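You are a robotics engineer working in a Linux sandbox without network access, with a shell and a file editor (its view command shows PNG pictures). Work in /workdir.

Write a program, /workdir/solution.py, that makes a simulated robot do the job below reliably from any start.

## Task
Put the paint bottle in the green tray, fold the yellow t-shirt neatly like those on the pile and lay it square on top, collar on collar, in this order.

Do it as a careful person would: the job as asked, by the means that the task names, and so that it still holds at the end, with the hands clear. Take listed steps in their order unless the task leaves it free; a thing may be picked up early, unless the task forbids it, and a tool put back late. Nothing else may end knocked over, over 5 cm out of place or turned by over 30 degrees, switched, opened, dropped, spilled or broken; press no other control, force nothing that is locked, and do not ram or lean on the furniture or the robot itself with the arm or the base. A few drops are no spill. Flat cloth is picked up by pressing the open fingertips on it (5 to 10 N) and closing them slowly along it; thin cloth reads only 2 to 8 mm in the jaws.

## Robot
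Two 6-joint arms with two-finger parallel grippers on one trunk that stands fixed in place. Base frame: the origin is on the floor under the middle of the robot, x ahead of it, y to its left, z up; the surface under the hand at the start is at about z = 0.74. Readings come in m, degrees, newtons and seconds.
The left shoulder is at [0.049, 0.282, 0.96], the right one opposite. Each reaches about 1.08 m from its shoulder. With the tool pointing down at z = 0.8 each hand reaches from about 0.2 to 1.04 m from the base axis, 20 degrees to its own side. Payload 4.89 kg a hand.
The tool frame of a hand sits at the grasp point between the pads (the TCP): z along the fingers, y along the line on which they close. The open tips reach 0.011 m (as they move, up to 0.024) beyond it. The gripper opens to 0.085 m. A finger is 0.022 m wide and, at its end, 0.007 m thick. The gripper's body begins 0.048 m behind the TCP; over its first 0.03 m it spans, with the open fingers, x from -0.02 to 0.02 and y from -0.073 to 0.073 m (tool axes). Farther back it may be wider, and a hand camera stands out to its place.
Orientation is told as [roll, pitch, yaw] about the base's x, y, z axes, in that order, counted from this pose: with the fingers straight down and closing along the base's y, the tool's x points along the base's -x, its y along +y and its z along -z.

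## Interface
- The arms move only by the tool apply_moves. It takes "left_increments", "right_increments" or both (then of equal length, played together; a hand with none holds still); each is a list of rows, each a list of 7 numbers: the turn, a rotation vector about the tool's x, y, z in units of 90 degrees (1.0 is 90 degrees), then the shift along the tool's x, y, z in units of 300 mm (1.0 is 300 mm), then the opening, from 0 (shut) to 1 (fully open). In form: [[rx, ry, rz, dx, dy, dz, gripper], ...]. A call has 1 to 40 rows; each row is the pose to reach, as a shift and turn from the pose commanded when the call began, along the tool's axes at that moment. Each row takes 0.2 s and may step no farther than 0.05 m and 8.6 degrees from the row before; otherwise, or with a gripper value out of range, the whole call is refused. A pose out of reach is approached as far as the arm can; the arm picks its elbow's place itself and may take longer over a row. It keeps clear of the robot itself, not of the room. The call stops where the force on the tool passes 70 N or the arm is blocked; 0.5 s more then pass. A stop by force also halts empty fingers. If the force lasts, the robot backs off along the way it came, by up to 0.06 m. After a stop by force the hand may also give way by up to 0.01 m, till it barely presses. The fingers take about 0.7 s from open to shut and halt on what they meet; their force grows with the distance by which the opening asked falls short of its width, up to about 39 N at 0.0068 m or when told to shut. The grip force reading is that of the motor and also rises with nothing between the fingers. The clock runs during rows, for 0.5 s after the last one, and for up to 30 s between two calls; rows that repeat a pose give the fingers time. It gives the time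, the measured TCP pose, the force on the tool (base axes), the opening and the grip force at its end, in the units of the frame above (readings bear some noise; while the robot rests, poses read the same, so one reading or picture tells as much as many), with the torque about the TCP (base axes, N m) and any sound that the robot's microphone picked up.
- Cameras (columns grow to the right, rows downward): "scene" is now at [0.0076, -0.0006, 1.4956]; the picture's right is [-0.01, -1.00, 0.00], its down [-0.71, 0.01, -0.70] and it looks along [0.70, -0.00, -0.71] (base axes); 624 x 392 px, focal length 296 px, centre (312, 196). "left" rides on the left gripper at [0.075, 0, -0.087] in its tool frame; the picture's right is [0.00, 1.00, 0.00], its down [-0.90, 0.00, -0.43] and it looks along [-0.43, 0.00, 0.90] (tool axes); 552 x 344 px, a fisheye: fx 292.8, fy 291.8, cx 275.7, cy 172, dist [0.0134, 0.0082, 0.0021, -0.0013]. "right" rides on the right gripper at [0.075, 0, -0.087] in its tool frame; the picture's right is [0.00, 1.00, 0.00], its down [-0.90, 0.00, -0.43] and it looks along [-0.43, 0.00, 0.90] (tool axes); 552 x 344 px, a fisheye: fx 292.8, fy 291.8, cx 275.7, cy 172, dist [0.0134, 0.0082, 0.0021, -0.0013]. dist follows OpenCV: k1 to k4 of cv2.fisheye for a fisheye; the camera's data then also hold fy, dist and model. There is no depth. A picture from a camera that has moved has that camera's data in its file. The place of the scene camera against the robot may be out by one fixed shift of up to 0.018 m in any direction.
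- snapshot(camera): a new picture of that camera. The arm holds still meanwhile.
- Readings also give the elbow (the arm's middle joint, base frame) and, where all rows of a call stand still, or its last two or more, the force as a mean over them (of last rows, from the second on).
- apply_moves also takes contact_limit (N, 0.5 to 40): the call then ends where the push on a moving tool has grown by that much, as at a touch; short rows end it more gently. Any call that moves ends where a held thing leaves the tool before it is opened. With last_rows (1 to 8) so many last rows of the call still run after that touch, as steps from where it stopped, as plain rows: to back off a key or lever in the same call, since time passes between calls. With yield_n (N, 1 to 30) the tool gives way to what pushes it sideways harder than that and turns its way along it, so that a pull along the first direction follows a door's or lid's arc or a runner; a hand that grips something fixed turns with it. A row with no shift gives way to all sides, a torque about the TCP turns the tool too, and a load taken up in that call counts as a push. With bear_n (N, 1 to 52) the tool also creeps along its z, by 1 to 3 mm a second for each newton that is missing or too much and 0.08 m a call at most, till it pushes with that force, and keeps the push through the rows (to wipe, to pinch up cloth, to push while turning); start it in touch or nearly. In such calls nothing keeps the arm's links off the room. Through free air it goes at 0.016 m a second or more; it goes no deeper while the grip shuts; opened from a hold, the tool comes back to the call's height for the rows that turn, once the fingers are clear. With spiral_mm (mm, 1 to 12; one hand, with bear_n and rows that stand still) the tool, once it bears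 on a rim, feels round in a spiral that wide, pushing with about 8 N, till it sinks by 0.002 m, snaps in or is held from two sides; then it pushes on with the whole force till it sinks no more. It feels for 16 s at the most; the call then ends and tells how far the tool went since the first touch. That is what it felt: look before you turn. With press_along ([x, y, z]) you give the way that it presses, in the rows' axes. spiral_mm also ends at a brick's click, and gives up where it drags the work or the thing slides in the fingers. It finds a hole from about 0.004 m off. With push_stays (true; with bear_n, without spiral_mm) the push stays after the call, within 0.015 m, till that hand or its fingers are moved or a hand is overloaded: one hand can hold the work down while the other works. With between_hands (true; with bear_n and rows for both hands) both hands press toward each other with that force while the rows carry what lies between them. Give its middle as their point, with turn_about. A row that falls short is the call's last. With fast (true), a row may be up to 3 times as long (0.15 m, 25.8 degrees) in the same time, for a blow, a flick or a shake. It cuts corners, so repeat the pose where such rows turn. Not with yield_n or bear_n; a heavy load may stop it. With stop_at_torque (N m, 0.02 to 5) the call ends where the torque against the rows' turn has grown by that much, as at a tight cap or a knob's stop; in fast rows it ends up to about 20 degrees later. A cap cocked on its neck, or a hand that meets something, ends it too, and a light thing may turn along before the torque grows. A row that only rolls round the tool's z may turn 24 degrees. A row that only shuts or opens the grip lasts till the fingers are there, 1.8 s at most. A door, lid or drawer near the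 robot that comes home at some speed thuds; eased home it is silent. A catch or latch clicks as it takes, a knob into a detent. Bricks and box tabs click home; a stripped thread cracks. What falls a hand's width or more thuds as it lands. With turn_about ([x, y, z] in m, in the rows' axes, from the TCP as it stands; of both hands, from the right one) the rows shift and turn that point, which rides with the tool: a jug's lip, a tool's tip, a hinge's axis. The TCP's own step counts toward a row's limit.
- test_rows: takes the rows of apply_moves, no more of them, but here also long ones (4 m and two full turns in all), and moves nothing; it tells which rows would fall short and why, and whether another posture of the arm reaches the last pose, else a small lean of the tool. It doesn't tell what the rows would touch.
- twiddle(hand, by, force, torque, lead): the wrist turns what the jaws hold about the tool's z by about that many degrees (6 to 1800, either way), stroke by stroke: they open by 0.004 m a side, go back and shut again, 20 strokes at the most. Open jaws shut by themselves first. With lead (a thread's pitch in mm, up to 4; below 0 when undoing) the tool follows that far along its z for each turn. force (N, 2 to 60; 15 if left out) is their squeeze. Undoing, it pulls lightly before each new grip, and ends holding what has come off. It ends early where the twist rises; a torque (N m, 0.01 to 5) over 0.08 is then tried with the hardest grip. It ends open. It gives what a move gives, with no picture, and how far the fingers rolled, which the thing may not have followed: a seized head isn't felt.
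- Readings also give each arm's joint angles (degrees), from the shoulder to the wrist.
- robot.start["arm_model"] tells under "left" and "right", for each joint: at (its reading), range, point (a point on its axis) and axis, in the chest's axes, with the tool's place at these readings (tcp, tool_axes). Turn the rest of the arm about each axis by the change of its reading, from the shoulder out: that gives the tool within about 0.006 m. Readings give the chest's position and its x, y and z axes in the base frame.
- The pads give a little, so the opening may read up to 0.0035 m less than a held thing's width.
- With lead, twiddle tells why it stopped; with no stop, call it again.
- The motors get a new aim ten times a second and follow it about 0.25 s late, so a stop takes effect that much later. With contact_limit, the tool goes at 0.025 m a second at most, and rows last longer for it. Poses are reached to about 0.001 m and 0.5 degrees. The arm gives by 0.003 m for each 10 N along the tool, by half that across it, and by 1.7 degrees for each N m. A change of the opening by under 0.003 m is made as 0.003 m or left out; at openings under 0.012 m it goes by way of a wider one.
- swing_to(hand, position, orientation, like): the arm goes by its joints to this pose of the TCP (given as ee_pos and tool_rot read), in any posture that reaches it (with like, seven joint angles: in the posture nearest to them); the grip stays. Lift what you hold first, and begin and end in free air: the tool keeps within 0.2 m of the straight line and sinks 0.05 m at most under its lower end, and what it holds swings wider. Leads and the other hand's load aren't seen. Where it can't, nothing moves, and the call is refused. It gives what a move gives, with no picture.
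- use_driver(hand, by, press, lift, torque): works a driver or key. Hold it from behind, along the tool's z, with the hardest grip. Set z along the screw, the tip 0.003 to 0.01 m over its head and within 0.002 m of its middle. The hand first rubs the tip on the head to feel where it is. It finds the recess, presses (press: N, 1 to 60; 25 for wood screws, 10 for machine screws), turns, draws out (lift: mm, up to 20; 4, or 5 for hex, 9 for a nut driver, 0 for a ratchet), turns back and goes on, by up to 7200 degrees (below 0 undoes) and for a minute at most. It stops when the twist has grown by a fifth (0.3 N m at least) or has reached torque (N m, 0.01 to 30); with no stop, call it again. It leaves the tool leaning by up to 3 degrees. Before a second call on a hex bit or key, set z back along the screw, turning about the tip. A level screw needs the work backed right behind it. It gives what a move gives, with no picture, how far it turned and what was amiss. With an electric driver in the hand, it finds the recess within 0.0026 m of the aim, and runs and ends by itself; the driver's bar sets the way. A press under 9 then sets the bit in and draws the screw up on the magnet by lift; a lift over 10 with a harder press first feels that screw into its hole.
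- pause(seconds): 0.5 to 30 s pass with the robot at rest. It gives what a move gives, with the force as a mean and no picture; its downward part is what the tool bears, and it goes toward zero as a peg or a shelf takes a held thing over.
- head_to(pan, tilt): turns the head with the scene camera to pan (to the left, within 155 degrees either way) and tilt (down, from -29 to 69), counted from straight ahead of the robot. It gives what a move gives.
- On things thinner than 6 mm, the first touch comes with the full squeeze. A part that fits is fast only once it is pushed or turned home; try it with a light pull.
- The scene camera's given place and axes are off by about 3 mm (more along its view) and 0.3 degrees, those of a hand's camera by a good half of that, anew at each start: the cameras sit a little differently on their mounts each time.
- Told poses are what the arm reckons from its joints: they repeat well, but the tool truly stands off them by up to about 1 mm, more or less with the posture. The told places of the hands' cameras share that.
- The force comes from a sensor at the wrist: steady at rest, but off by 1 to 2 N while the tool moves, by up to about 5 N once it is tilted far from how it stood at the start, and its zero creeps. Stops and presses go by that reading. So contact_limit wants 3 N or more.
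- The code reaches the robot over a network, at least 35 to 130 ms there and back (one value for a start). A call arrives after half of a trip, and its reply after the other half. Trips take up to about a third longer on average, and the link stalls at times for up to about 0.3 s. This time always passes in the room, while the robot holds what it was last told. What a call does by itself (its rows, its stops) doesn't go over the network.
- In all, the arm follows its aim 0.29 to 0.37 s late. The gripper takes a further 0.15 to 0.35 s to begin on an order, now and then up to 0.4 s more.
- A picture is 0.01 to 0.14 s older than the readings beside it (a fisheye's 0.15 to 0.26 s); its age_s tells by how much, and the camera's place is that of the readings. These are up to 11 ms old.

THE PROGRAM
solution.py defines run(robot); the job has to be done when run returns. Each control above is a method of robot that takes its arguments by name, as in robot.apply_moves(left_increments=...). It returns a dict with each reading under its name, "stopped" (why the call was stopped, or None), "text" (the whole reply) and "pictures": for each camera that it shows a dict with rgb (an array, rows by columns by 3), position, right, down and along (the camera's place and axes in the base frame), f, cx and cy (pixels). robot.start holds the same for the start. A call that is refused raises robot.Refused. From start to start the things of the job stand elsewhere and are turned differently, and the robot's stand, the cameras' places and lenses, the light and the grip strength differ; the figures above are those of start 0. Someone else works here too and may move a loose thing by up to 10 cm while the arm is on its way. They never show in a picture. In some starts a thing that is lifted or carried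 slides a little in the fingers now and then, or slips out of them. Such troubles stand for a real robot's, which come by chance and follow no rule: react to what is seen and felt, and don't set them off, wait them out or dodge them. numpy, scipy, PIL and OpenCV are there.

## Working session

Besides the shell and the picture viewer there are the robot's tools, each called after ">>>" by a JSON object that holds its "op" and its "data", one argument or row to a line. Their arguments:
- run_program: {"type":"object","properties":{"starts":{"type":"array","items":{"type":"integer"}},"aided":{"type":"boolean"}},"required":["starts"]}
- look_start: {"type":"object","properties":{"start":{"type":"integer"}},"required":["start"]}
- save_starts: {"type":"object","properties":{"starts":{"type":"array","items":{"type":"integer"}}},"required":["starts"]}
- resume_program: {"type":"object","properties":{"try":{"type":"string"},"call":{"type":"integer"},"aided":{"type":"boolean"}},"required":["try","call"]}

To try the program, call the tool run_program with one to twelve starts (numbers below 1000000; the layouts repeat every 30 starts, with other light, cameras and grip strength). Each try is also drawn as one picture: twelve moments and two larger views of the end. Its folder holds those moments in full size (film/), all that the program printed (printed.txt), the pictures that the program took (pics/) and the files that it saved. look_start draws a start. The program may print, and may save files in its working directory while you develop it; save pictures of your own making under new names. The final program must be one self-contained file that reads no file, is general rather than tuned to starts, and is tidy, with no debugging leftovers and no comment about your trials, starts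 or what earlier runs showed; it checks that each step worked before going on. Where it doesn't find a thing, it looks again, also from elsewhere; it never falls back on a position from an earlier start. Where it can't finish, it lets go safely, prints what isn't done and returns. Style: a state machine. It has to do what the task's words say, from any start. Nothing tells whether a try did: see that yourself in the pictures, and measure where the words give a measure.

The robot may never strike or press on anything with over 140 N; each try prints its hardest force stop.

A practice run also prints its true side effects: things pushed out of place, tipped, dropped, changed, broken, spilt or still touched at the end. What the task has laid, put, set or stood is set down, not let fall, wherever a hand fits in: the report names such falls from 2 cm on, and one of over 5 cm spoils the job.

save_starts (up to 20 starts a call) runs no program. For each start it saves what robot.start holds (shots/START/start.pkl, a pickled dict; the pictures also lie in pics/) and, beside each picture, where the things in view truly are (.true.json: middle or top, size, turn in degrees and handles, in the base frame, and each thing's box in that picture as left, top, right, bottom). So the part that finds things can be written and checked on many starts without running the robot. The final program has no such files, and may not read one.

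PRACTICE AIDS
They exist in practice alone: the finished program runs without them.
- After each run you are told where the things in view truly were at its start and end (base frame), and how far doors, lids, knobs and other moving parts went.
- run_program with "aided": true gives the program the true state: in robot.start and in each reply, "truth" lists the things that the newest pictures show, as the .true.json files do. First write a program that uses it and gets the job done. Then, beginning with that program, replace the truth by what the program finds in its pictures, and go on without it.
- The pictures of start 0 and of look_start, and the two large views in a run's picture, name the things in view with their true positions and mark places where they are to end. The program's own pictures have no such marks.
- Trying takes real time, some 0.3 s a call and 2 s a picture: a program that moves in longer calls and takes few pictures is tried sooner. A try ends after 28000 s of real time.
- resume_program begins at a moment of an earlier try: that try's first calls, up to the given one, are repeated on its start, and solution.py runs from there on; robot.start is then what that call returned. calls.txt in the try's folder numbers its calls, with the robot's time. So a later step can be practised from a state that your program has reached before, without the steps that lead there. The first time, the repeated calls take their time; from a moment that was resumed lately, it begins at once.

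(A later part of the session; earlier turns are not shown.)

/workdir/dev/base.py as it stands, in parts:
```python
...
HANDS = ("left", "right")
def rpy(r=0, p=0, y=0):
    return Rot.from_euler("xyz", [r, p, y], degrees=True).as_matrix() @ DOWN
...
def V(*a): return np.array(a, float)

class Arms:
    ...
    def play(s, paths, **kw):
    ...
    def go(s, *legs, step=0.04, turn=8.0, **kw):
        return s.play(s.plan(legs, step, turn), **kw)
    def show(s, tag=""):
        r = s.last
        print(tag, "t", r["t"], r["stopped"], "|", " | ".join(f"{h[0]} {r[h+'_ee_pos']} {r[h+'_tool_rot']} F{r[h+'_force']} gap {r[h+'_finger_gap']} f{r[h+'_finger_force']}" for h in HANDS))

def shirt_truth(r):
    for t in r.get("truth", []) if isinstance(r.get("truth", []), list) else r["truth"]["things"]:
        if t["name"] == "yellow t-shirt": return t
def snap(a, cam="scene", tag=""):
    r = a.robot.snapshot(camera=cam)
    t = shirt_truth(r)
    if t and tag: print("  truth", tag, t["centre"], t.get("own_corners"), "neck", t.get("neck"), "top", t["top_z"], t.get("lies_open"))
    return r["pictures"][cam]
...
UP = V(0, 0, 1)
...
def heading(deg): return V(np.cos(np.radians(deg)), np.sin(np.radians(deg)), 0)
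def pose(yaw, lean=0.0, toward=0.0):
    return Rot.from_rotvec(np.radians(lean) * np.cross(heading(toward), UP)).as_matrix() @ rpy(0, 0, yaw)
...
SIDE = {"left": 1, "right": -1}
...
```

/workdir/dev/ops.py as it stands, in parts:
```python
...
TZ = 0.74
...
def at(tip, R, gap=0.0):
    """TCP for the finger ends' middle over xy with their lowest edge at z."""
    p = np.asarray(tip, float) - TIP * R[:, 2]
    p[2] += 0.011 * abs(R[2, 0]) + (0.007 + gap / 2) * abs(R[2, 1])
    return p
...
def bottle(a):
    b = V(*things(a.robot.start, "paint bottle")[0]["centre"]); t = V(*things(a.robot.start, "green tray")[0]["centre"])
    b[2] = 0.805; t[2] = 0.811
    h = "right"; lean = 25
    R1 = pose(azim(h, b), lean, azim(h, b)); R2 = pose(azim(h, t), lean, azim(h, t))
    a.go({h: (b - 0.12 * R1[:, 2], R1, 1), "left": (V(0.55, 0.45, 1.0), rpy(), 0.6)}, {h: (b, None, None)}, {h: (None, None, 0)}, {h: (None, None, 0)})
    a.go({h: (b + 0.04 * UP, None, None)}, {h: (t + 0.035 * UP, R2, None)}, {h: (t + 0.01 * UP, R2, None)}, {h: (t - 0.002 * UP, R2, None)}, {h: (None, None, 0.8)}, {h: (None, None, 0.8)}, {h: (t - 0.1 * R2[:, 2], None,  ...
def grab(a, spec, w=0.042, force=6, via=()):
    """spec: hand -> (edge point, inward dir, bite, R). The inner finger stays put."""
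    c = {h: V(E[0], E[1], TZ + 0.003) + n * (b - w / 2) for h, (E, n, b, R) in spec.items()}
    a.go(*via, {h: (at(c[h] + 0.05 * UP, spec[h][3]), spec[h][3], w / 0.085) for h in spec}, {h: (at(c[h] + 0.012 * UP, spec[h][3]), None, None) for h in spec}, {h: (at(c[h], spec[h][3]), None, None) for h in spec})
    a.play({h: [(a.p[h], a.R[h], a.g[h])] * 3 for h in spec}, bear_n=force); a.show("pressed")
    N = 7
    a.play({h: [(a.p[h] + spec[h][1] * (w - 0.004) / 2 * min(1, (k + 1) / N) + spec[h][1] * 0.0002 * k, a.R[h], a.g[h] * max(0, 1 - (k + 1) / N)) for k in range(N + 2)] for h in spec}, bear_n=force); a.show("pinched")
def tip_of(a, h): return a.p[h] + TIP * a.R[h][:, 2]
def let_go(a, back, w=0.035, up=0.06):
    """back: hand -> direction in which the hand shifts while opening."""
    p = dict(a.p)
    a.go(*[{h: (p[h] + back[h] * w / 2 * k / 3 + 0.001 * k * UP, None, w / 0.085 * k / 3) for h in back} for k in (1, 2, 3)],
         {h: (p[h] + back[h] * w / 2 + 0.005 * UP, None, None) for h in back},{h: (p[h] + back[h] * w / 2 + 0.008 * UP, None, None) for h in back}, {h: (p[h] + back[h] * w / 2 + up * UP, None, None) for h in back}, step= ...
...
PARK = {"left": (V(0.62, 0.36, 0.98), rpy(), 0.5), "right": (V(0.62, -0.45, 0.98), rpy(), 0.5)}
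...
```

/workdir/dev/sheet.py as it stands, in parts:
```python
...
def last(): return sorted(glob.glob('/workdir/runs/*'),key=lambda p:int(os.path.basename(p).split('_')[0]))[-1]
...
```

>>> {"op": "run_program", "data": {
  "starts": [0,30,64],
  "aided": true
}}

```text
start 0: the program ran to its end; ended at 61 s after 24 calls; force stops 0; side effects: none; picture: runs/006_start0/film.png
truly, at the start (base frame, m): paint bottle middle [0.759, -0.299, 0.79], turned -88.0 degrees; green tray inside top [0.759, 0.193, 0.744], turned -81.0 degrees; yellow t-shirt middle [0.799, -0.075, 0.742], its own corners (two of the hem, then the upper outer ends) [[0.616, 0.06, 0.742], [0.616, -0.21, 0.745], [0.886, -0.285, 0.743], [0.887, 0.134, 0.743]], the middle of its top edge [0.96, -0.075, 0.742], 100% lying open; green tray middle [0.759, 0.193, 0.75], turned -81.0 degrees; folded yellow t-shirt middle [0.785, -0.473, 0.77], turned -68.0 degrees; folded yellow t-shirt middle [0.78, -0.466, 0.75], turned -71.0 degrees
truly, at the end (base frame, m): paint bottle middle [0.758, 0.194, 0.794], turned -57.0 degrees; green tray inside top [0.759, 0.193, 0.744], turned -81.0 degrees; yellow t-shirt middle [0.779, -0.1, 0.753], its own corners (two of the hem, then the upper outer ends) [[0.611, -0.107, 0.753], [0.617, -0.046, 0.748], [0.875, -0.094, 0.774], [0.844, -0.117, 0.777]], the middle of its top edge [0.898, -0.109, 0.742], 51% lying open; green tray middle [0.759, 0.193, 0.75], turned -81.0 degrees; paint pot strip middle [0.76, 0.65, 0.748], turned -12.0 degrees; folded yellow t-shirt middle [0.785, -0.473, 0.77], turned -68.0 degrees; folded yellow t-shirt middle [0.78, -0.466, 0.75], turned -71.0 degrees
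3, -0.2634, 0.7675] [-0.2, -12.3, -14.7] F[0.2, -2.8, 6.1] gap 0.0016 f38.8
{'left': array([ 0.63579438, -0.19708378,  0.74612009]), 'right': array([ 0.86792409, -0.26477842,  0.74405105])} {'left': np.float64(0.12208377563396537), 'right': np.float64(0.18977842123595057)}
hang t 25.7 None | l [0.6265, -0.3217, 1.1204] [-23.5, -29.7, 6.4] F[0.2, -0.5, 1.4] gap 0.0007 f39.0 | r [0.8553, -0.3349, 1.1882] [9.4, -26.1, -2.5] F[-1.0, -0.6, -0.1] gap 0.0016 f38.5
  truth hang [0.786, -0.337, 0.967] [[0.627, -0.373, 0.845], [0.62, -0.333, 1.092], [0.873, -0.346, 1.163], [0.831, -0.331, 0.763]] neck [0.913, -0.359, 0.951] top 1.172 0.19
  truth half [0.786, -0.181, 0.831] [[0.626, -0.246, 0.745], [0.619, -0.148, 0.938], [0.879, -0.153, 1.006], [0.838, -0.301, 0.743]] neck [0.896, -0.144, 0.79] top 1.018 0.36
apex t 32.0 None | l [0.6236, 0.0284, 0.804] [-23.8, -29.9, 6.4] F[0.8, -0.1, 1.4] gap 0.0007 f39.4 | r [0.8557, 0.045, 0.8561] [9.8, -26.4, -2.8] F[-0.9, -0.3, 0.2] gap 0.0016 f39.1
  truth apex [0.78, -0.11, 0.757] [[0.607, -0.219, 0.756], [0.618, 0.014, 0.779], [0.881, 0.04, 0.832], [0.84, -0.292, 0.741]] neck [0.898, -0.109, 0.743] top 0.84 0.81
fold1 t 35.1 None | l [0.624, -0.028, 0.7766] [-23.7, -29.9, 6.4] F[0.6, 0.1, 2.0] gap 0.0007 f38.8 | r [0.8551, -0.1077, 0.7763] [9.9, -26.4, -2.8] F[-1.1, -0.4, 0.7] gap 0.0016 f38.8
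  truth one [0.78, -0.122, 0.75] [[0.607, -0.22, 0.755], [0.617, -0.043, 0.748], [0.886, -0.097, 0.765], [0.84, -0.29, 0.741]] neck [0.898, -0.109, 0.742] top 0.789 0.7
real 253.64356470108032
pressed t 48.8 None | l [0.6166, -0.2265, 0.7656] [0.5, -24.7, -0.1] F[-1.6, -1.0, 4.3] gap 0.0412 f1.2 | r [0.8112, -0.2867, 0.7645] [0.3, -11.8, -14.9] F[-1.4, -0.5, 5.7] gap 0.0428 f0.8
pinched t 51.3 None | l [0.617, -0.2067, 0.7673] [0.0, -24.7, -0.2] F[-0.3, -2.1, 6.0] gap 0.0023 f38.7 | r [0.817, -0.268, 0.7667] [0.2, -11.7, -15.2] F[-1.2, -2.4, 5.3] gap 0.0021 f39.0
{'left': array([ 0.62702875, -0.20673501,  0.7454958 ]), 'right': array([ 0.82171857, -0.26919519,  0.7431988 ])} {'left': np.float64(0.04573500707902095), 'right': np.float64(0.08419519458307201)}
fold2 t 54.4 None | l [0.6139, -0.1156, 0.7786] [-30.5, -23.4, 21.6] F[0.3, 0.0, 1.9] gap 0.0023 f38.5 | r [0.8106, -0.1132, 0.778] [1.7, -28.1, 14.6] F[-1.0, -1.1, 1.0] gap 0.0021 f37.8
  truth two [0.779, -0.1, 0.753] [[0.611, -0.107, 0.753], [0.617, -0.046, 0.748], [0.875, -0.094, 0.774], [0.844, -0.117, 0.777]] neck [0.898, -0.109, 0.742] top 0.799 0.51
real 342.9423520565033

start 30: the program ran to its end; ended at 60 s after 24 calls; force stops 1, the hardest at 70 N; side effects: none; picture: runs/006_start30/film.png
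truly, at the start (base frame, m): paint bottle middle [0.759, -0.298, 0.79], turned -88.0 degrees; green tray inside top [0.759, 0.193, 0.744], turned -81.0 degrees; yellow t-shirt middle [0.799, -0.075, 0.742], its own corners (two of the hem, then the upper outer ends) [[0.616, 0.06, 0.742], [0.617, -0.209, 0.745], [0.886, -0.284, 0.743], [0.886, 0.134, 0.743]], the middle of its top edge [0.96, -0.075, 0.742], 100% lying open; folded yellow t-shirt middle [0.785, -0.473, 0.77], turned -68.0 degrees; folded yellow t-shirt middle [0.78, -0.466, 0.75], turned -71.0 degrees; green tray middle [0.759, 0.193, 0.75], turned -81.0 degrees
truly, at the end (base frame, m): paint bottle middle [0.758, 0.193, 0.794], turned -56.0 degrees; green tray inside top [0.759, 0.193, 0.744], turned -81.0 degrees; yellow t-shirt middle [0.854, -0.18, 0.755], its own corners (two of the hem, then the upper outer ends) [[0.791, -0.335, 0.742], [0.926, -0.186, 0.742], [0.881, -0.091, 0.771], [0.86, -0.331, 0.741]], the middle of its top edge [0.877, -0.128, 0.742], 36% lying open; green tray middle [0.759, 0.193, 0.75], turned -81.0 degrees; paint pot strip middle [0.76, 0.65, 0.748], turned -12.0 degrees; folded yellow t-shirt middle [0.785, -0.473, 0.77], turned -68.0 degrees; folded yellow t-shirt middle [0.78, -0.466, 0.75], turned -71.0 degrees
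69048, -0.2654446 ,  0.74404205])} {'left': np.float64(0.12308999292524565), 'right': np.float64(0.19044460230391563)}
hang t 25.4 None | l [0.6247, -0.3512, 1.1197] [-23.7, -30.1, 6.5] F[-1.8, -2.2, -1.1] gap 0.0 f12.5 | r [0.855, -0.3643, 1.1882] [9.6, -26.2, -2.4] F[0.0, -0.3, -0.7] gap 0.0016 f26.9
  truth hang [0.848, -0.365, 0.941] [[0.778, -0.373, 0.767], [0.919, -0.385, 0.912], [0.869, -0.375, 1.158], [0.838, -0.36, 0.764]] neck [0.929, -0.328, 0.955] top 1.173 0.15
  truth half [0.854, -0.227, 0.819] [[0.776, -0.345, 0.742], [0.917, -0.188, 0.762], [0.882, -0.145, 1.005], [0.853, -0.346, 0.742]] neck [0.87, -0.149, 0.789] top 1.019 0.24
apex t 31.6 None | l [0.6245, 0.0299, 0.8041] [-23.9, -30.2, 6.5] F[-0.9, -2.0, 0.2] gap 0.0 f12.2 | r [0.8551, 0.0454, 0.8571] [9.5, -26.5, -2.3] F[-0.3, -0.2, 0.3] gap 0.0016 f26.5
  truth apex [0.858, -0.153, 0.765] [[0.801, -0.323, 0.742], [0.923, -0.179, 0.742], [0.882, 0.046, 0.827], [0.86, -0.317, 0.742]] neck [0.875, -0.111, 0.742] top 0.842 0.38
fold1 t 34.6 None | l [0.6241, -0.0279, 0.776] [-23.8, -30.2, 6.5] F[-1.7, -1.5, 0.2] gap 0.0 f12.3 | r [0.8542, -0.1078, 0.7773] [9.6, -26.3, -2.4] F[-0.3, -0.1, 1.5] gap 0.0016 f26.9
  truth one [0.854, -0.18, 0.755] [[0.791, -0.335, 0.742], [0.926, -0.186, 0.742], [0.881, -0.091, 0.771], [0.86, -0.331, 0.741]] neck [0.877, -0.128, 0.742] top 0.781 0.36
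real 250.0485897064209
pressed t 47.6 None | l [0.7561, -0.2269, 0.8846] [0.4, -20.8, -0.1] F[-1.1, -1.0, -0.3] gap 0.0425 f0.1 | r [0.8384, -0.3245, 0.9092] [0.0, -11.9, -14.9] F[-0.1, -0.8, 0.2] gap 0.0428 f0.0
pinched t 50.0 None | l [0.7593, -0.2062, 0.8769] [0.3, -20.8, -0.1] F[-0.8, -1.2, -0.1] gap 0.0 f21.7 | r [0.8464, -0.3054, 0.8984] [0.0, -11.9, -14.9] F[-0.2, -0.8, 0.4] gap 0.0 f20.0
{'left': array([ 0.76782266, -0.20608921,  0.85446449]), 'right': array([ 0.8511825 , -0.30667252,  0.87491578])} {'left': np.float64(-0.0699107884663506), 'right': np.float64(0.10267252459562937)}
fold2 t 52.2 stopped in row 9 (left hand): the force on the tool passed its limit at 70 N (the readings are from after the stop); the commanded pose is now the measured one | l [0.761, -0.2145, 0.7671] [-6.1, -27.7, 5.1] F[-0.2, -2.9, 3.9] gap 0.0079 f0.0 | r [0.8451, -0.2778, 0.8283] [1.8, -14.8, -8.3] F[-0.1, -0.5, 0.4] gap 0.0 f20.0
  truth two [0.854, -0.18, 0.755] [[0.791, -0.335, 0.742], [0.926, -0.186, 0.742], [0.881, -0.091, 0.771], [0.86, -0.331, 0.741]] neck [0.877, -0.128, 0.742] top 0.781 0.36
real 277.8899507522583

start 64: the program ran to its end; ended at 62 s after 24 calls; force stops 0; side effects: none; picture: runs/006_start64/film.png
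truly, at the start (base frame, m): paint bottle middle [0.827, -0.309, 0.79], turned -105.0 degrees; green tray inside top [0.765, 0.2, 0.744], turned -85.0 degrees; yellow t-shirt middle [0.849, -0.075, 0.742], its own corners (two of the hem, then the upper outer ends) [[0.666, 0.059, 0.742], [0.666, -0.21, 0.745], [0.936, -0.285, 0.743], [0.937, 0.134, 0.743]], the middle of its top edge [1.01, -0.075, 0.742], 100% lying open; green tray middle [0.765, 0.2, 0.75], turned -85.0 degrees; folded yellow t-shirt middle [0.808, -0.48, 0.77], turned -92.0 degrees; folded yellow t-shirt middle [0.804, -0.48, 0.75], turned -95.0 degrees
truly, at the end (base frame, m): paint bottle middle [0.764, 0.201, 0.794], turned -75.0 degrees; green tray inside top [0.765, 0.2, 0.744], turned -85.0 degrees; yellow t-shirt middle [0.836, -0.103, 0.749], its own corners (two of the hem, then the upper outer ends) [[0.663, -0.107, 0.755], [0.67, -0.045, 0.751], [0.927, -0.133, 0.762], [0.905, -0.084, 0.776]], the middle of its top edge [0.965, -0.109, 0.742], 51% lying open; green tray middle [0.765, 0.2, 0.75], turned -85.0 degrees; paint pot strip middle [0.81, 0.65, 0.748], turned -12.0 degrees
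9, 0.7678] [-0.2, -12.2, -14.9] F[-0.7, -2.8, 6.3] gap 0.0021 f43.9
{'left': array([ 0.68585697, -0.19317196,  0.74760232]), 'right': array([ 0.91937969, -0.26128508,  0.74434216])} {'left': np.float64(0.11817195901796569), 'right': np.float64(0.1862850756677294)}
hang t 25.8 None | l [0.6748, -0.3222, 1.1144] [-23.8, -29.9, 6.4] F[-0.8, 0.2, -1.0] gap 0.0018 f43.4 | r [0.9063, -0.3345, 1.1835] [9.6, -26.3, -2.3] F[2.5, 0.3, 0.0] gap 0.0021 f44.2
  truth hang [0.842, -0.337, 0.971] [[0.683, -0.375, 0.844], [0.673, -0.332, 1.089], [0.932, -0.339, 1.174], [0.892, -0.345, 0.767]] neck [0.979, -0.328, 0.962] top 1.176 0.17
  truth half [0.84, -0.176, 0.833] [[0.678, -0.239, 0.743], [0.673, -0.145, 0.936], [0.933, -0.147, 1.019], [0.9, -0.312, 0.742]] neck [0.97, -0.14, 0.804] top 1.021 0.38
apex t 32.1 None | l [0.6745, 0.027, 0.8] [-23.9, -30.1, 6.4] F[-0.3, -0.4, -0.6] gap 0.0018 f44.1 | r [0.9059, 0.0434, 0.8534] [9.6, -26.4, -2.3] F[1.3, -0.5, 0.9] gap 0.0021 f43.7
  truth apex [0.838, -0.104, 0.758] [[0.663, -0.219, 0.753], [0.673, 0.018, 0.775], [0.932, 0.039, 0.843], [0.911, -0.303, 0.742]] neck [0.966, -0.096, 0.742] top 0.845 0.86
fold1 t 35.3 None | l [0.6745, -0.0238, 0.7757] [-23.9, -30.1, 6.4] F[-0.4, 0.4, -0.3] gap 0.0018 f44.0 | r [0.9049, -0.1042, 0.776] [9.7, -26.5, -2.3] F[1.9, -0.6, 1.9] gap 0.0021 f44.2
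  truth one [0.837, -0.126, 0.747] [[0.656, -0.219, 0.751], [0.67, -0.042, 0.75], [0.927, -0.137, 0.765], [0.911, -0.304, 0.743]] neck [0.964, -0.109, 0.742] top 0.778 0.72
real 257.4149851799011
pressed t 49.1 None | l [0.6648, -0.2215, 0.7666] [0.6, -24.9, -0.4] F[-0.6, 1.4, 6.4] gap 0.0427 f1.2 | r [0.8824, -0.2963, 0.7654] [0.4, -12.0, -15.1] F[-0.3, -0.6, 6.3] gap 0.043 f1.0
pinched t 51.6 None | l [0.6642, -0.2021, 0.7686] [0.1, -24.9, -0.2] F[-1.0, -1.7, 6.1] gap 0.0024 f43.6 | r [0.8884, -0.2779, 0.7675] [0.2, -12.2, -14.8] F[-0.2, -3.6, 7.7] gap 0.0021 f44.1
{'left': array([ 0.67430493, -0.20209338,  0.74683098]), 'right': array([ 0.8933249 , -0.27911456,  0.74404216])} {'left': np.float64(0.042093384862877614), 'right': np.float64(0.09411456441186833)}
fold2 t 54.8 None | l [0.6625, -0.1177, 0.7776] [-30.6, -23.2, 21.4] F[-0.6, 0.4, -0.2] gap 0.0024 f43.3 | r [0.8832, -0.1037, 0.7785] [1.7, -27.7, 14.3] F[1.7, -0.1, 0.3] gap 0.0021 f44.3
  truth two [0.836, -0.103, 0.749] [[0.663, -0.107, 0.755], [0.67, -0.045, 0.751], [0.927, -0.133, 0.762], [0.905, -0.084, 0.776]] neck [0.965, -0.109, 0.742] top 0.777 0.51
real 343.5811185836792
```

```bash
cd /workdir; cat > dev/multi.py <<'E'
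import sys,glob,os
from PIL import Image, ImageDraw
runs=sorted(glob.glob('/workdir/runs/*'),key=lambda p:(int(os.path.basename(p).split('_')[0]),int(p.split('start')[-1].split('_')[0])))
n=os.path.basename(runs[-1]).split('_')[0] if sys.argv[1]=='-' else '%03d'%int(sys.argv[1])
runs=[r for r in runs if os.path.basename(r).startswith(n+'_')]
sel=sys.argv[2] if len(sys.argv)>2 else ':'
W=int(sys.argv[3]) if len(sys.argv)>3 else 400
H=W*344//440
rows=[]
for run in runs:
    fs=[f for f in sorted(glob.glob(run+'/pics/*.png')) if not os.path.basename(f).startswith('000')]
    rows.append(eval(f'fs[{sel}]') if ':' in sel else [fs[int(i)] for i in sel.split(',') if -len(fs)<=int(i)<len(fs)])
im=Image.new('RGB',(W*max(map(len,rows)),H*len(rows)))
for j,fs in enumerate(rows):
  for i,f in enumerate(fs):
    p=Image.open(f)
    if 'scene' in f: p=p.crop((192,50,462,261))
    else: p=p.rotate(180).crop((56,0,496,344))
    p=p.resize((W,H),Image.BICUBIC)
    ImageDraw.Draw(p).text((3,3),f.split('/')[-3]+' '+os.path.basename(f),fill=(255,255,255))
    im.paste(p,(i*W,j*H))
im.save('/workdir/pics/a.png'); print(im.size)
E
python3 dev/multi.py - : 380
```

```text
(1900, 891)
```

View /workdir/pics/a.png

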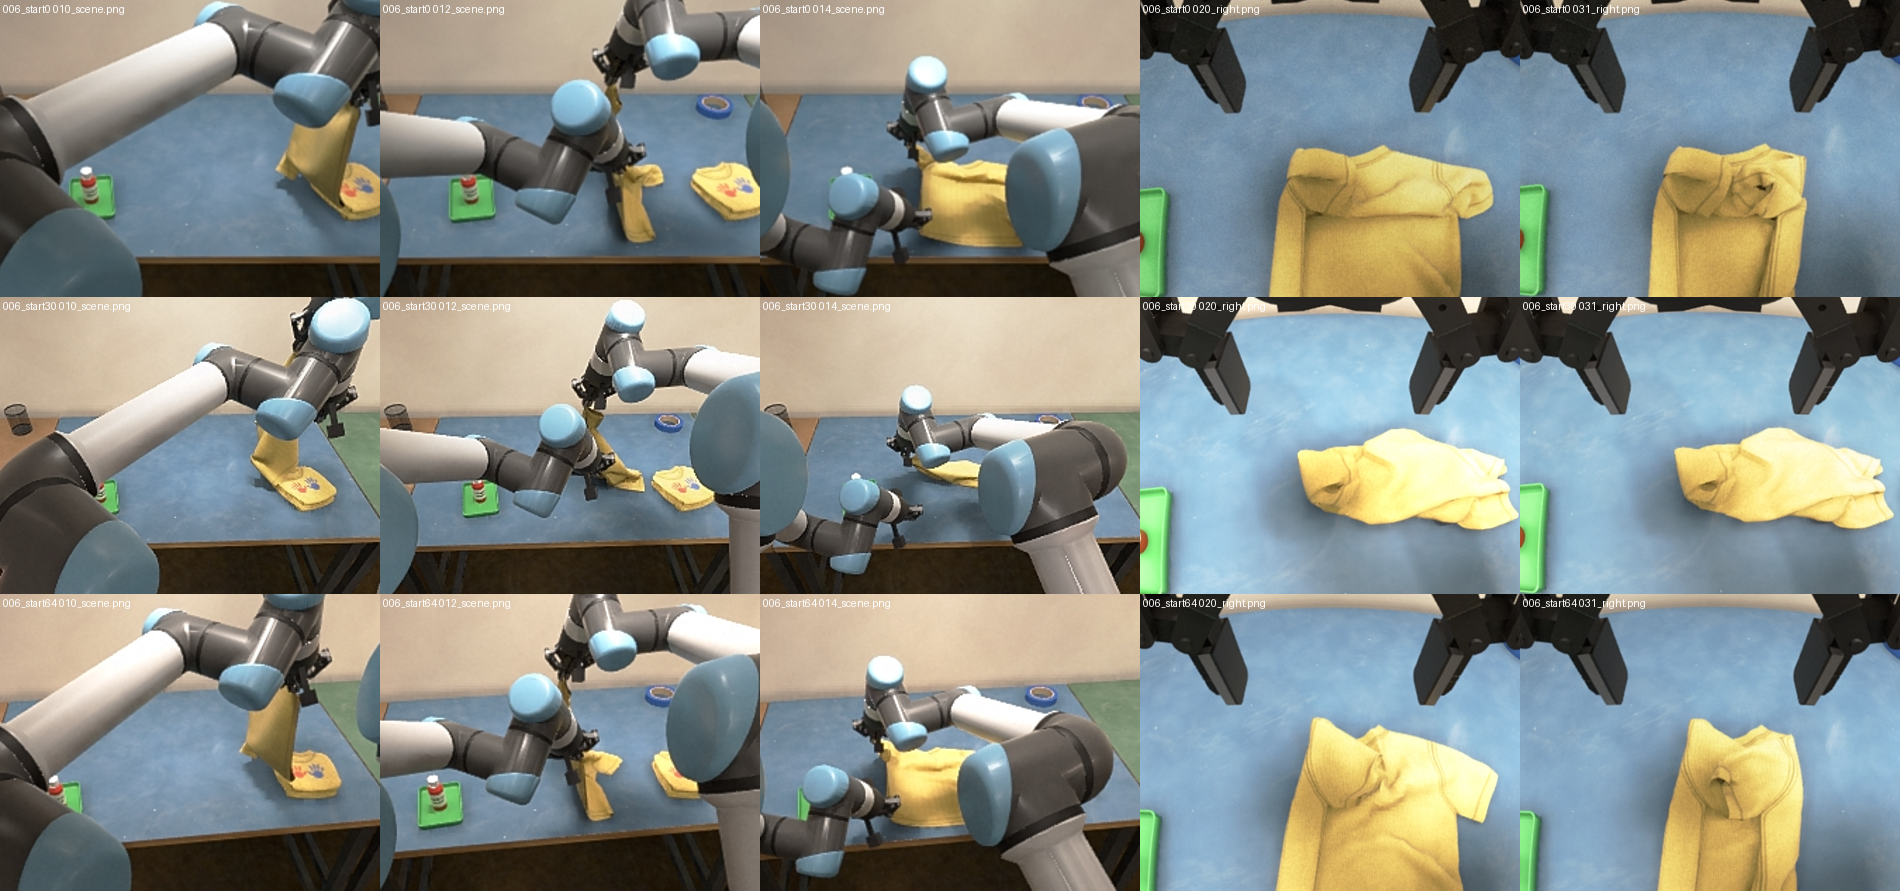

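```bash
cd /workdir; cat >> dev/ops.py <<'E'
_log = open("log.txt", "w")
def print(*a):
    _log.write(" ".join(str(x) for x in a) + "\n"); _log.flush()
def leaned(yaw, l):
    return pose(yaw, np.hypot(*l), np.degrees(np.arctan2(l[1], l[0])))
def hand(tip, yaw, l):
    R = leaned(yaw, l); return (at(tip, R), R, None)
def lv(lean, toward): return heading(toward)[:2] * lean
def truth(a, cam="right", tag="t"):
    r = a.robot.snapshot(camera=cam); t = shirt_truth(r)
    if t: print("  truth", tag, t["centre"], t.get("own_corners"), "neck", t.get("neck"), "top", t["top_z"], t.get("lies_open"))
    return t
def ridge(a, spec, w=0.04, force=6, via=()):
    c = {h: V(E[0], E[1], TZ + 0.004) for h, (E, R) in spec.items()}
    a.go(*via, {h: (at(c[h] + 0.05 * UP, spec[h][1]), spec[h][1], w / 0.085) for h in spec}, {h: (at(c[h] + 0.012 * UP, spec[h][1]), None, None) for h in spec}, {h: (at(c[h], spec[h][1]), None, None) for h in spec})
    a.play({h: [(a.p[h], a.R[h], a.g[h])] * 3 for h in spec}, bear_n=force); a.show("pressed")
    N = 7
    a.play({h: [(a.p[h] + V(0.0002 * k, 0, 0), a.R[h], a.g[h] * max(0, 1 - (k + 1) / N)) for k in range(N + 2)] for h in spec}, bear_n=force); a.show("pinched")
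def overview(a, x, y, tag):
    a.go({"left": (a.p["left"] + V(-0.05, 0.05, 0.06), None, None), "right": (a.p["right"] + V(-0.02, -0.02, 0.06), None, None)}, {"left": PARK["left"]}, {"right": (V(x, y, 1.0), rpy(0, 8, 0), 1)}, step=0.048)
    return truth(a, "right", tag)
E
cat > dev/p5.py <<'E'
def run(robot):
    a = Arms(robot); var = int(os.getcwd().split("start")[-1]) // 30
    t0 = time.time()
    tr = shirt_truth(robot.start); x0 = tr["own_corners"][0][0]; yc = tr["centre"][1]
    bottle(a)
    F = 0.078
    if var in (0, 1, 3):
        ln = {"left": lv(8, 0), "right": lv(15, 0)}
        El = V(x0 + 0.018, yc - F, 0); Er = V(x0 + 0.316, yc - F, 0)
        via = [{"right": (V(Er[0] - 0.05, Er[1], 0.92), leaned(0, ln["right"]), 0.5)}, {"left": (V(El[0] - 0.03, El[1], 0.88), leaned(0, ln["left"]), 0.5)}]
        ridge(a, {"left": (El, leaned(0, ln["left"])), "right": (Er, leaned(0, ln["right"]))}, via=via, force=9 if var == 3 else 6, w=0.03 if var == 3 else 0.04)
        X = {h: tip_of(a, h)[0] for h in HANDS}
        L2 = {"left": lv(25, -45), "right": lv(28, 10)}
        def both(y, z, f=1): return {h: hand(V(X[h], y, TZ + z), 0, ln[h] + (L2[h] - ln[h]) * f) for h in HANDS}
        a.go(both(yc - F + 0.01, 0.06, 0.3), both(yc - F + 0.05, 0.135, 0.6), step=0.025); a.show("lift")
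        snap(a, "left", "lift"); snap(a, "right")
        if var != 1:
            yt = yc - 0.235
            a.go(both(yc - 0.12, 0.22), both(yt, 0.29), both(yt + 0.01, 0.27), both(yt + 0.15, 0.15), both(yc + 0.04, 0.025), both(yc + 0.06, 0.01), step=0.025); a.show("laid")
            snap(a, "scene", "laid")
            let_go(a, {h: V(0, 1, 0) for h in HANDS}, w=0.045)
        else:
            a.go(both(yc - F + 0.085, 0.125), both(yc - F + 0.02, 0.06), both(yc - F - 0.005, 0.025), both(yc - F - 0.025, 0.012), step=0.02); a.show("laid")
            snap(a, "scene", "laid")
            let_go(a, {h: V(0, -1, 0) for h in HANDS}, w=0.045)
        overview(a, x0 + 0.14, yc, "one"); snap(a)
    else:
        y0 = {"left": -90, "right": 90}
        grab(a, {h: (V(x0, yc + SIDE[h] * 0.122, 0), V(1, 0, 0), 0.018, pose(y0[h])) for h in HANDS}, via=[{"right": (V(0.65, -0.2, 0.92), rpy(), 0.5)}])
        ys = {h: tip_of(a, h)[1] for h in HANDS}
        def both(x, z, lean=0): return {h: hand(V(x, ys[h], z), y0[h], lv(lean, 0)) for h in HANDS}
        a.go(both(0.66, 0.83), both(0.66, 1.0), both(0.62, 1.11), both(0.58, 1.10), both(0.60, 1.075), both(0.64, 1.045), both(0.79, 0.90, 15), both(0.90, 0.78, 30), both(0.93, 0.745, 30), step=0.025); a.show("laid")
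        let_go(a, {h: V(1, 0, 0) for h in HANDS})
        tr = overview(a, x0 + 0.12, yc, "flip")
        for h, o in (("left", "right"), ("right", "left")):
            s = SIDE[h]
            C = max((V(*c) for c in tr["own_corners"][:2]), key=lambda c: s * c[1]); S = max((V(*c) for c in tr["own_corners"][2:]), key=lambda c: s * c[1])
            ln = {h: lv(25, 0), o: lv(35, 0)}
            spec = {h: (C - V(0.02, 0, 0), V(0, -s, 0), 0.02, leaned(0, ln[h])), o: (S + V(0.025, -s * 0.008, 0), V(0, -s, 0), 0.022, leaned(0, ln[o]))}
            grab(a, spec, via=[{o: (V(0.6, -s * 0.3, 0.92), rpy(), 0.5)}, {h: (V(C[0] - 0.05, C[1], 0.9), spec[h][3], 0.5)}, {o: (V(S[0] - 0.08, S[1] - s * 0.1, 0.82), spec[o][3], 0.5)}])
            print(a.last["text"][-400:])
            T = {k: tip_of(a, k) for k in HANDS}; yf = yc + s * F
            def fold(ang):
                f = ang / 180; t = np.radians(ang); out = {}
                for k in HANDS:
                    r = abs(T[k][1] - yf) - 0.008 * f
                    out[k] = hand(V(T[k][0], yf + s * r * np.cos(t), TZ + 0.003 + 0.01 * f + 0.8 * r * np.sin(t)), 0, ln[k] + (lv(42, s * 30) - ln[k]) * min(1, 3 * f) if k == o else ln[k])
                return out
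            a.go(*[fold(k) for k in range(15, 181, 15)], step=0.025); a.show("fold"); print(a.last["text"][-400:])
            let_go(a, {k: V(0, -s, 0) for k in HANDS})
            a.go({o: (a.p[o] + V(-0.1, -s * 0.15, 0.03), None, None)}, {o: PARK[o]}, step=0.048)
            tr = overview(a, x0 + 0.12, yc, "side")
    print("real", time.time() - t0)
E
cat dev/base.py dev/ops.py dev/p5.py > solution.py
```

```text
(no output)
```

>>> {"op": "run_program", "data": {
  "starts": [0,30,60,90],
  "aided": true
}}

```text
start 0: the program ran to its end; ended at 41 s after 14 calls; force stops 0; side effects: none; picture: runs/007_start0/film.png
truly, at the start (base frame, m): paint bottle middle [0.759, -0.299, 0.79], turned -88.0 degrees; green tray inside top [0.759, 0.193, 0.744], turned -81.0 degrees; yellow t-shirt middle [0.799, -0.075, 0.742], its own corners (two of the hem, then the upper outer ends) [[0.616, 0.06, 0.742], [0.616, -0.21, 0.745], [0.886, -0.285, 0.743], [0.887, 0.134, 0.743]], the middle of its top edge [0.96, -0.075, 0.742], 100% lying open; green tray middle [0.759, 0.193, 0.75], turned -81.0 degrees; folded yellow t-shirt middle [0.785, -0.473, 0.77], turned -68.0 degrees; folded yellow t-shirt middle [0.78, -0.466, 0.75], turned -71.0 degrees
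truly, at the end (base frame, m): paint bottle middle [0.758, 0.193, 0.794], turned -57.0 degrees; green tray inside top [0.759, 0.193, 0.744], turned -81.0 degrees; yellow t-shirt middle [0.803, -0.093, 0.744], its own corners (two of the hem, then the upper outer ends) [[0.624, -0.2, 0.742], [0.622, -0.051, 0.749], [0.893, -0.125, 0.75], [0.892, -0.268, 0.745]], the middle of its top edge [0.962, -0.065, 0.745], 77% lying open; green tray middle [0.759, 0.193, 0.75], turned -81.0 degrees; paint pot strip middle [0.76, 0.65, 0.748], turned -12.0 degrees

start 30: the program ran to its end; ended at 37 s after 14 calls; force stops 0; side effects: none; picture: runs/007_start30/film.png
truly, at the start (base frame, m): paint bottle middle [0.759, -0.298, 0.79], turned -88.0 degrees; green tray inside top [0.759, 0.193, 0.744], turned -81.0 degrees; yellow t-shirt middle [0.799, -0.075, 0.742], its own corners (two of the hem, then the upper outer ends) [[0.616, 0.06, 0.742], [0.617, -0.209, 0.745], [0.886, -0.284, 0.743], [0.886, 0.134, 0.743]], the middle of its top edge [0.96, -0.075, 0.742], 100% lying open; folded yellow t-shirt middle [0.785, -0.473, 0.77], turned -68.0 degrees; folded yellow t-shirt middle [0.78, -0.466, 0.75], turned -71.0 degrees; green tray middle [0.759, 0.193, 0.75], turned -81.0 degrees
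truly, at the end (base frame, m): paint bottle middle [0.758, 0.193, 0.794], turned -56.0 degrees; green tray inside top [0.759, 0.193, 0.744], turned -81.0 degrees; yellow t-shirt middle [0.8, -0.101, 0.745], its own corners (two of the hem, then the upper outer ends) [[0.616, 0.008, 0.743], [0.623, -0.167, 0.742], [0.885, -0.093, 0.741], [0.885, 0.087, 0.743]], the middle of its top edge [0.959, -0.121, 0.742], 80% lying open; green tray middle [0.759, 0.193, 0.75], turned -81.0 degrees; paint pot strip middle [0.76, 0.65, 0.748], turned -12.0 degrees

start 60: the program ran to its end; ended at 83 s after 26 calls; force stops 0; side effects: none; picture: runs/007_start60/film.png
truly, at the start (base frame, m): paint bottle middle [0.759, -0.299, 0.79], turned -88.0 degrees; green tray inside top [0.759, 0.193, 0.744], turned -81.0 degrees; yellow t-shirt middle [0.799, -0.075, 0.742], its own corners (two of the hem, then the upper outer ends) [[0.616, 0.06, 0.742], [0.616, -0.21, 0.745], [0.886, -0.285, 0.743], [0.887, 0.134, 0.743]], the middle of its top edge [0.96, -0.075, 0.742], 100% lying open; green tray middle [0.759, 0.193, 0.75], turned -81.0 degrees; folded yellow t-shirt middle [0.785, -0.473, 0.77], turned -68.0 degrees; folded yellow t-shirt middle [0.78, -0.466, 0.75], turned -71.0 degrees
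truly, at the end (base frame, m): paint bottle middle [0.759, 0.193, 0.794], turned -57.0 degrees; green tray inside top [0.759, 0.193, 0.744], turned -81.0 degrees; yellow t-shirt middle [0.779, -0.091, 0.747], its own corners (two of the hem, then the upper outer ends) [[0.952, -0.015, 0.761], [0.948, -0.202, 0.749], [0.735, -0.227, 0.741], [0.703, -0.082, 0.765]], the middle of its top edge [0.618, -0.074, 0.742], 75% lying open; green tray middle [0.759, 0.193, 0.75], turned -81.0 degrees; paint pot strip middle [0.76, 0.65, 0.748], turned -12.0 degrees

start 90: the program ran to its end; ended at 44 s after 14 calls; force stops 0; side effects: none; picture: runs/007_start90/film.png
truly, at the start (base frame, m): paint bottle middle [0.759, -0.298, 0.79], turned -88.0 degrees; green tray inside top [0.759, 0.193, 0.744], turned -81.0 degrees; yellow t-shirt middle [0.799, -0.075, 0.742], its own corners (two of the hem, then the upper outer ends) [[0.616, 0.06, 0.742], [0.617, -0.209, 0.745], [0.886, -0.284, 0.743], [0.886, 0.134, 0.743]], the middle of its top edge [0.96, -0.075, 0.742], 100% lying open; green tray middle [0.759, 0.193, 0.75], turned -81.0 degrees; long wall middle [0.633, -0.93, 0.762], turned 90.0 degrees
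truly, at the end (base frame, m): paint bottle middle [0.759, 0.194, 0.794], turned -56.0 degrees; green tray inside top [0.759, 0.193, 0.744], turned -81.0 degrees; yellow t-shirt middle [0.802, -0.099, 0.744], its own corners (two of the hem, then the upper outer ends) [[0.621, -0.201, 0.742], [0.622, -0.052, 0.754], [0.89, -0.127, 0.75], [0.889, -0.274, 0.744]], the middle of its top edge [0.959, -0.077, 0.742], 79% lying open; green tray middle [0.759, 0.193, 0.75], turned -81.0 degrees; paint pot strip middle [0.76, 0.65, 0.748], turned -12.0 degrees
```

```bash
cd /workdir; python3 dev/multi.py - : 380; for r in runs/007*; do echo $r; grep -E "pinched|truth (one|side|flip)|real|right hand|left hand" $r/log.txt | cut -c1-220; done
```

```text
(1900, 1188)
runs/007_start0
pinched t 26.2 None | l [0.6325, -0.1533, 0.7674] [-0.1, -8.0, 0.0] F[-0.3, 0.3, 5.8] gap 0.0044 f4.1 | r [0.9283, -0.152, 0.7677] [-0.2, -15.3, -0.1] F[-0.8, -0.8, 5.5] gap 0.0032 f39.0
  truth one [0.803, -0.093, 0.744] [[0.624, -0.2, 0.742], [0.622, -0.051, 0.749], [0.893, -0.125, 0.75], [0.892, -0.268, 0.745]] neck [0.962, -0.065, 0.745] top 0.76 0.77
real 261.89645290374756
runs/007_start30
pinched t 25.4 None | l [0.6326, -0.1533, 0.7675] [-0.3, -8.0, 0.2] F[-1.8, -1.5, 5.7] gap 0.0059 f3.1 | r [0.9282, -0.1529, 0.7682] [0.1, -15.1, -0.1] F[-2.0, -0.6, 5.7] gap 0.0056 f4.1
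  truth one [0.8, -0.101, 0.745] [[0.616, 0.008, 0.743], [0.623, -0.167, 0.742], [0.885, -0.093, 0.741], [0.885, 0.087, 0.743]] neck [0.959, -0.121, 0.742] top 0.763 0.8
real 232.21683597564697
runs/007_start60
pinched t 19.6 None | l [0.6337, 0.0474, 0.7656] [0.0, -0.3, -89.8] F[-1.9, 0.9, 5.4] gap 0.0025 f18.8 | r [0.633, -0.1966, 0.7661] [-0.2, -0.3, 90.1] F[-2.6, -0.1, 6.4] gap 0.0019 f16.3
  truth flip [0.777, -0.077, 0.745] [[0.956, 0.048, 0.752], [0.949, -0.2, 0.748], [0.721, -0.255, 0.741], [0.685, 0.096, 0.744]] neck [0.616, -0.076, 0.742] top 0.773 0.95
pinched t 49.2 None | l [0.9285, 0.0289, 0.7673] [0.3, -25.3, -0.4] F[-1.1, 3.2, 7.0] gap 0.0019 f20.1 | r [0.6978, 0.0676, 0.7679] [0.2, -35.2, -0.3] F[1.3, 3.8, 8.9] gap 0.0031 f10.3
  truth side [0.779, -0.093, 0.746] [[0.952, -0.015, 0.761], [0.949, -0.2, 0.748], [0.721, -0.255, 0.741], [0.703, -0.082, 0.765]] neck [0.618, -0.074, 0.742] top 0.771 0.78
pinched t 73.1 None | l [0.7405, -0.2269, 0.7664] [0.2, -34.7, 0.0] F[-1.1, -0.2, 2.7] gap 0.0 f18.0 | r [0.9254, -0.1806, 0.7852] [-0.6, -24.7, 0.3] F[0.7, 0.2, 0.6] gap 0.0 f18.6
fold t 74.0 stopped in row 2 (left hand): the arm was blocked (arm near the other arm); the commanded pose is now the measured one | l [0.7408, -0.226, 0.7673] [-0.2, -34.7, 0.1] F[-0.2, 0.6, -0.1] gap 0.0 f17.9 | r [0.9
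stopped in row 2 (left hand): the arm was blocked (arm near the other arm); the commanded pose is now the measured one
  truth side [0.779, -0.091, 0.747] [[0.952, -0.015, 0.761], [0.948, -0.202, 0.749], [0.735, -0.227, 0.741], [0.703, -0.082, 0.765]] neck [0.618, -0.074, 0.742] top 0.771 0.75
real 401.6160011291504
runs/007_start90
pinched t 28.4 None | l [0.6333, -0.1533, 0.7678] [0.1, -8.3, 0.0] F[-1.1, 1.3, 8.9] gap 0.0036 f30.3 | r [0.9289, -0.152, 0.7678] [-0.1, -15.3, 0.0] F[-2.8, -0.7, 8.5] gap 0.0032 f14.3
  truth one [0.802, -0.099, 0.744] [[0.621, -0.201, 0.742], [0.622, -0.052, 0.754], [0.89, -0.127, 0.75], [0.889, -0.274, 0.744]] neck [0.959, -0.077, 0.742] top 0.764 0.79
real 280.9270896911621
```

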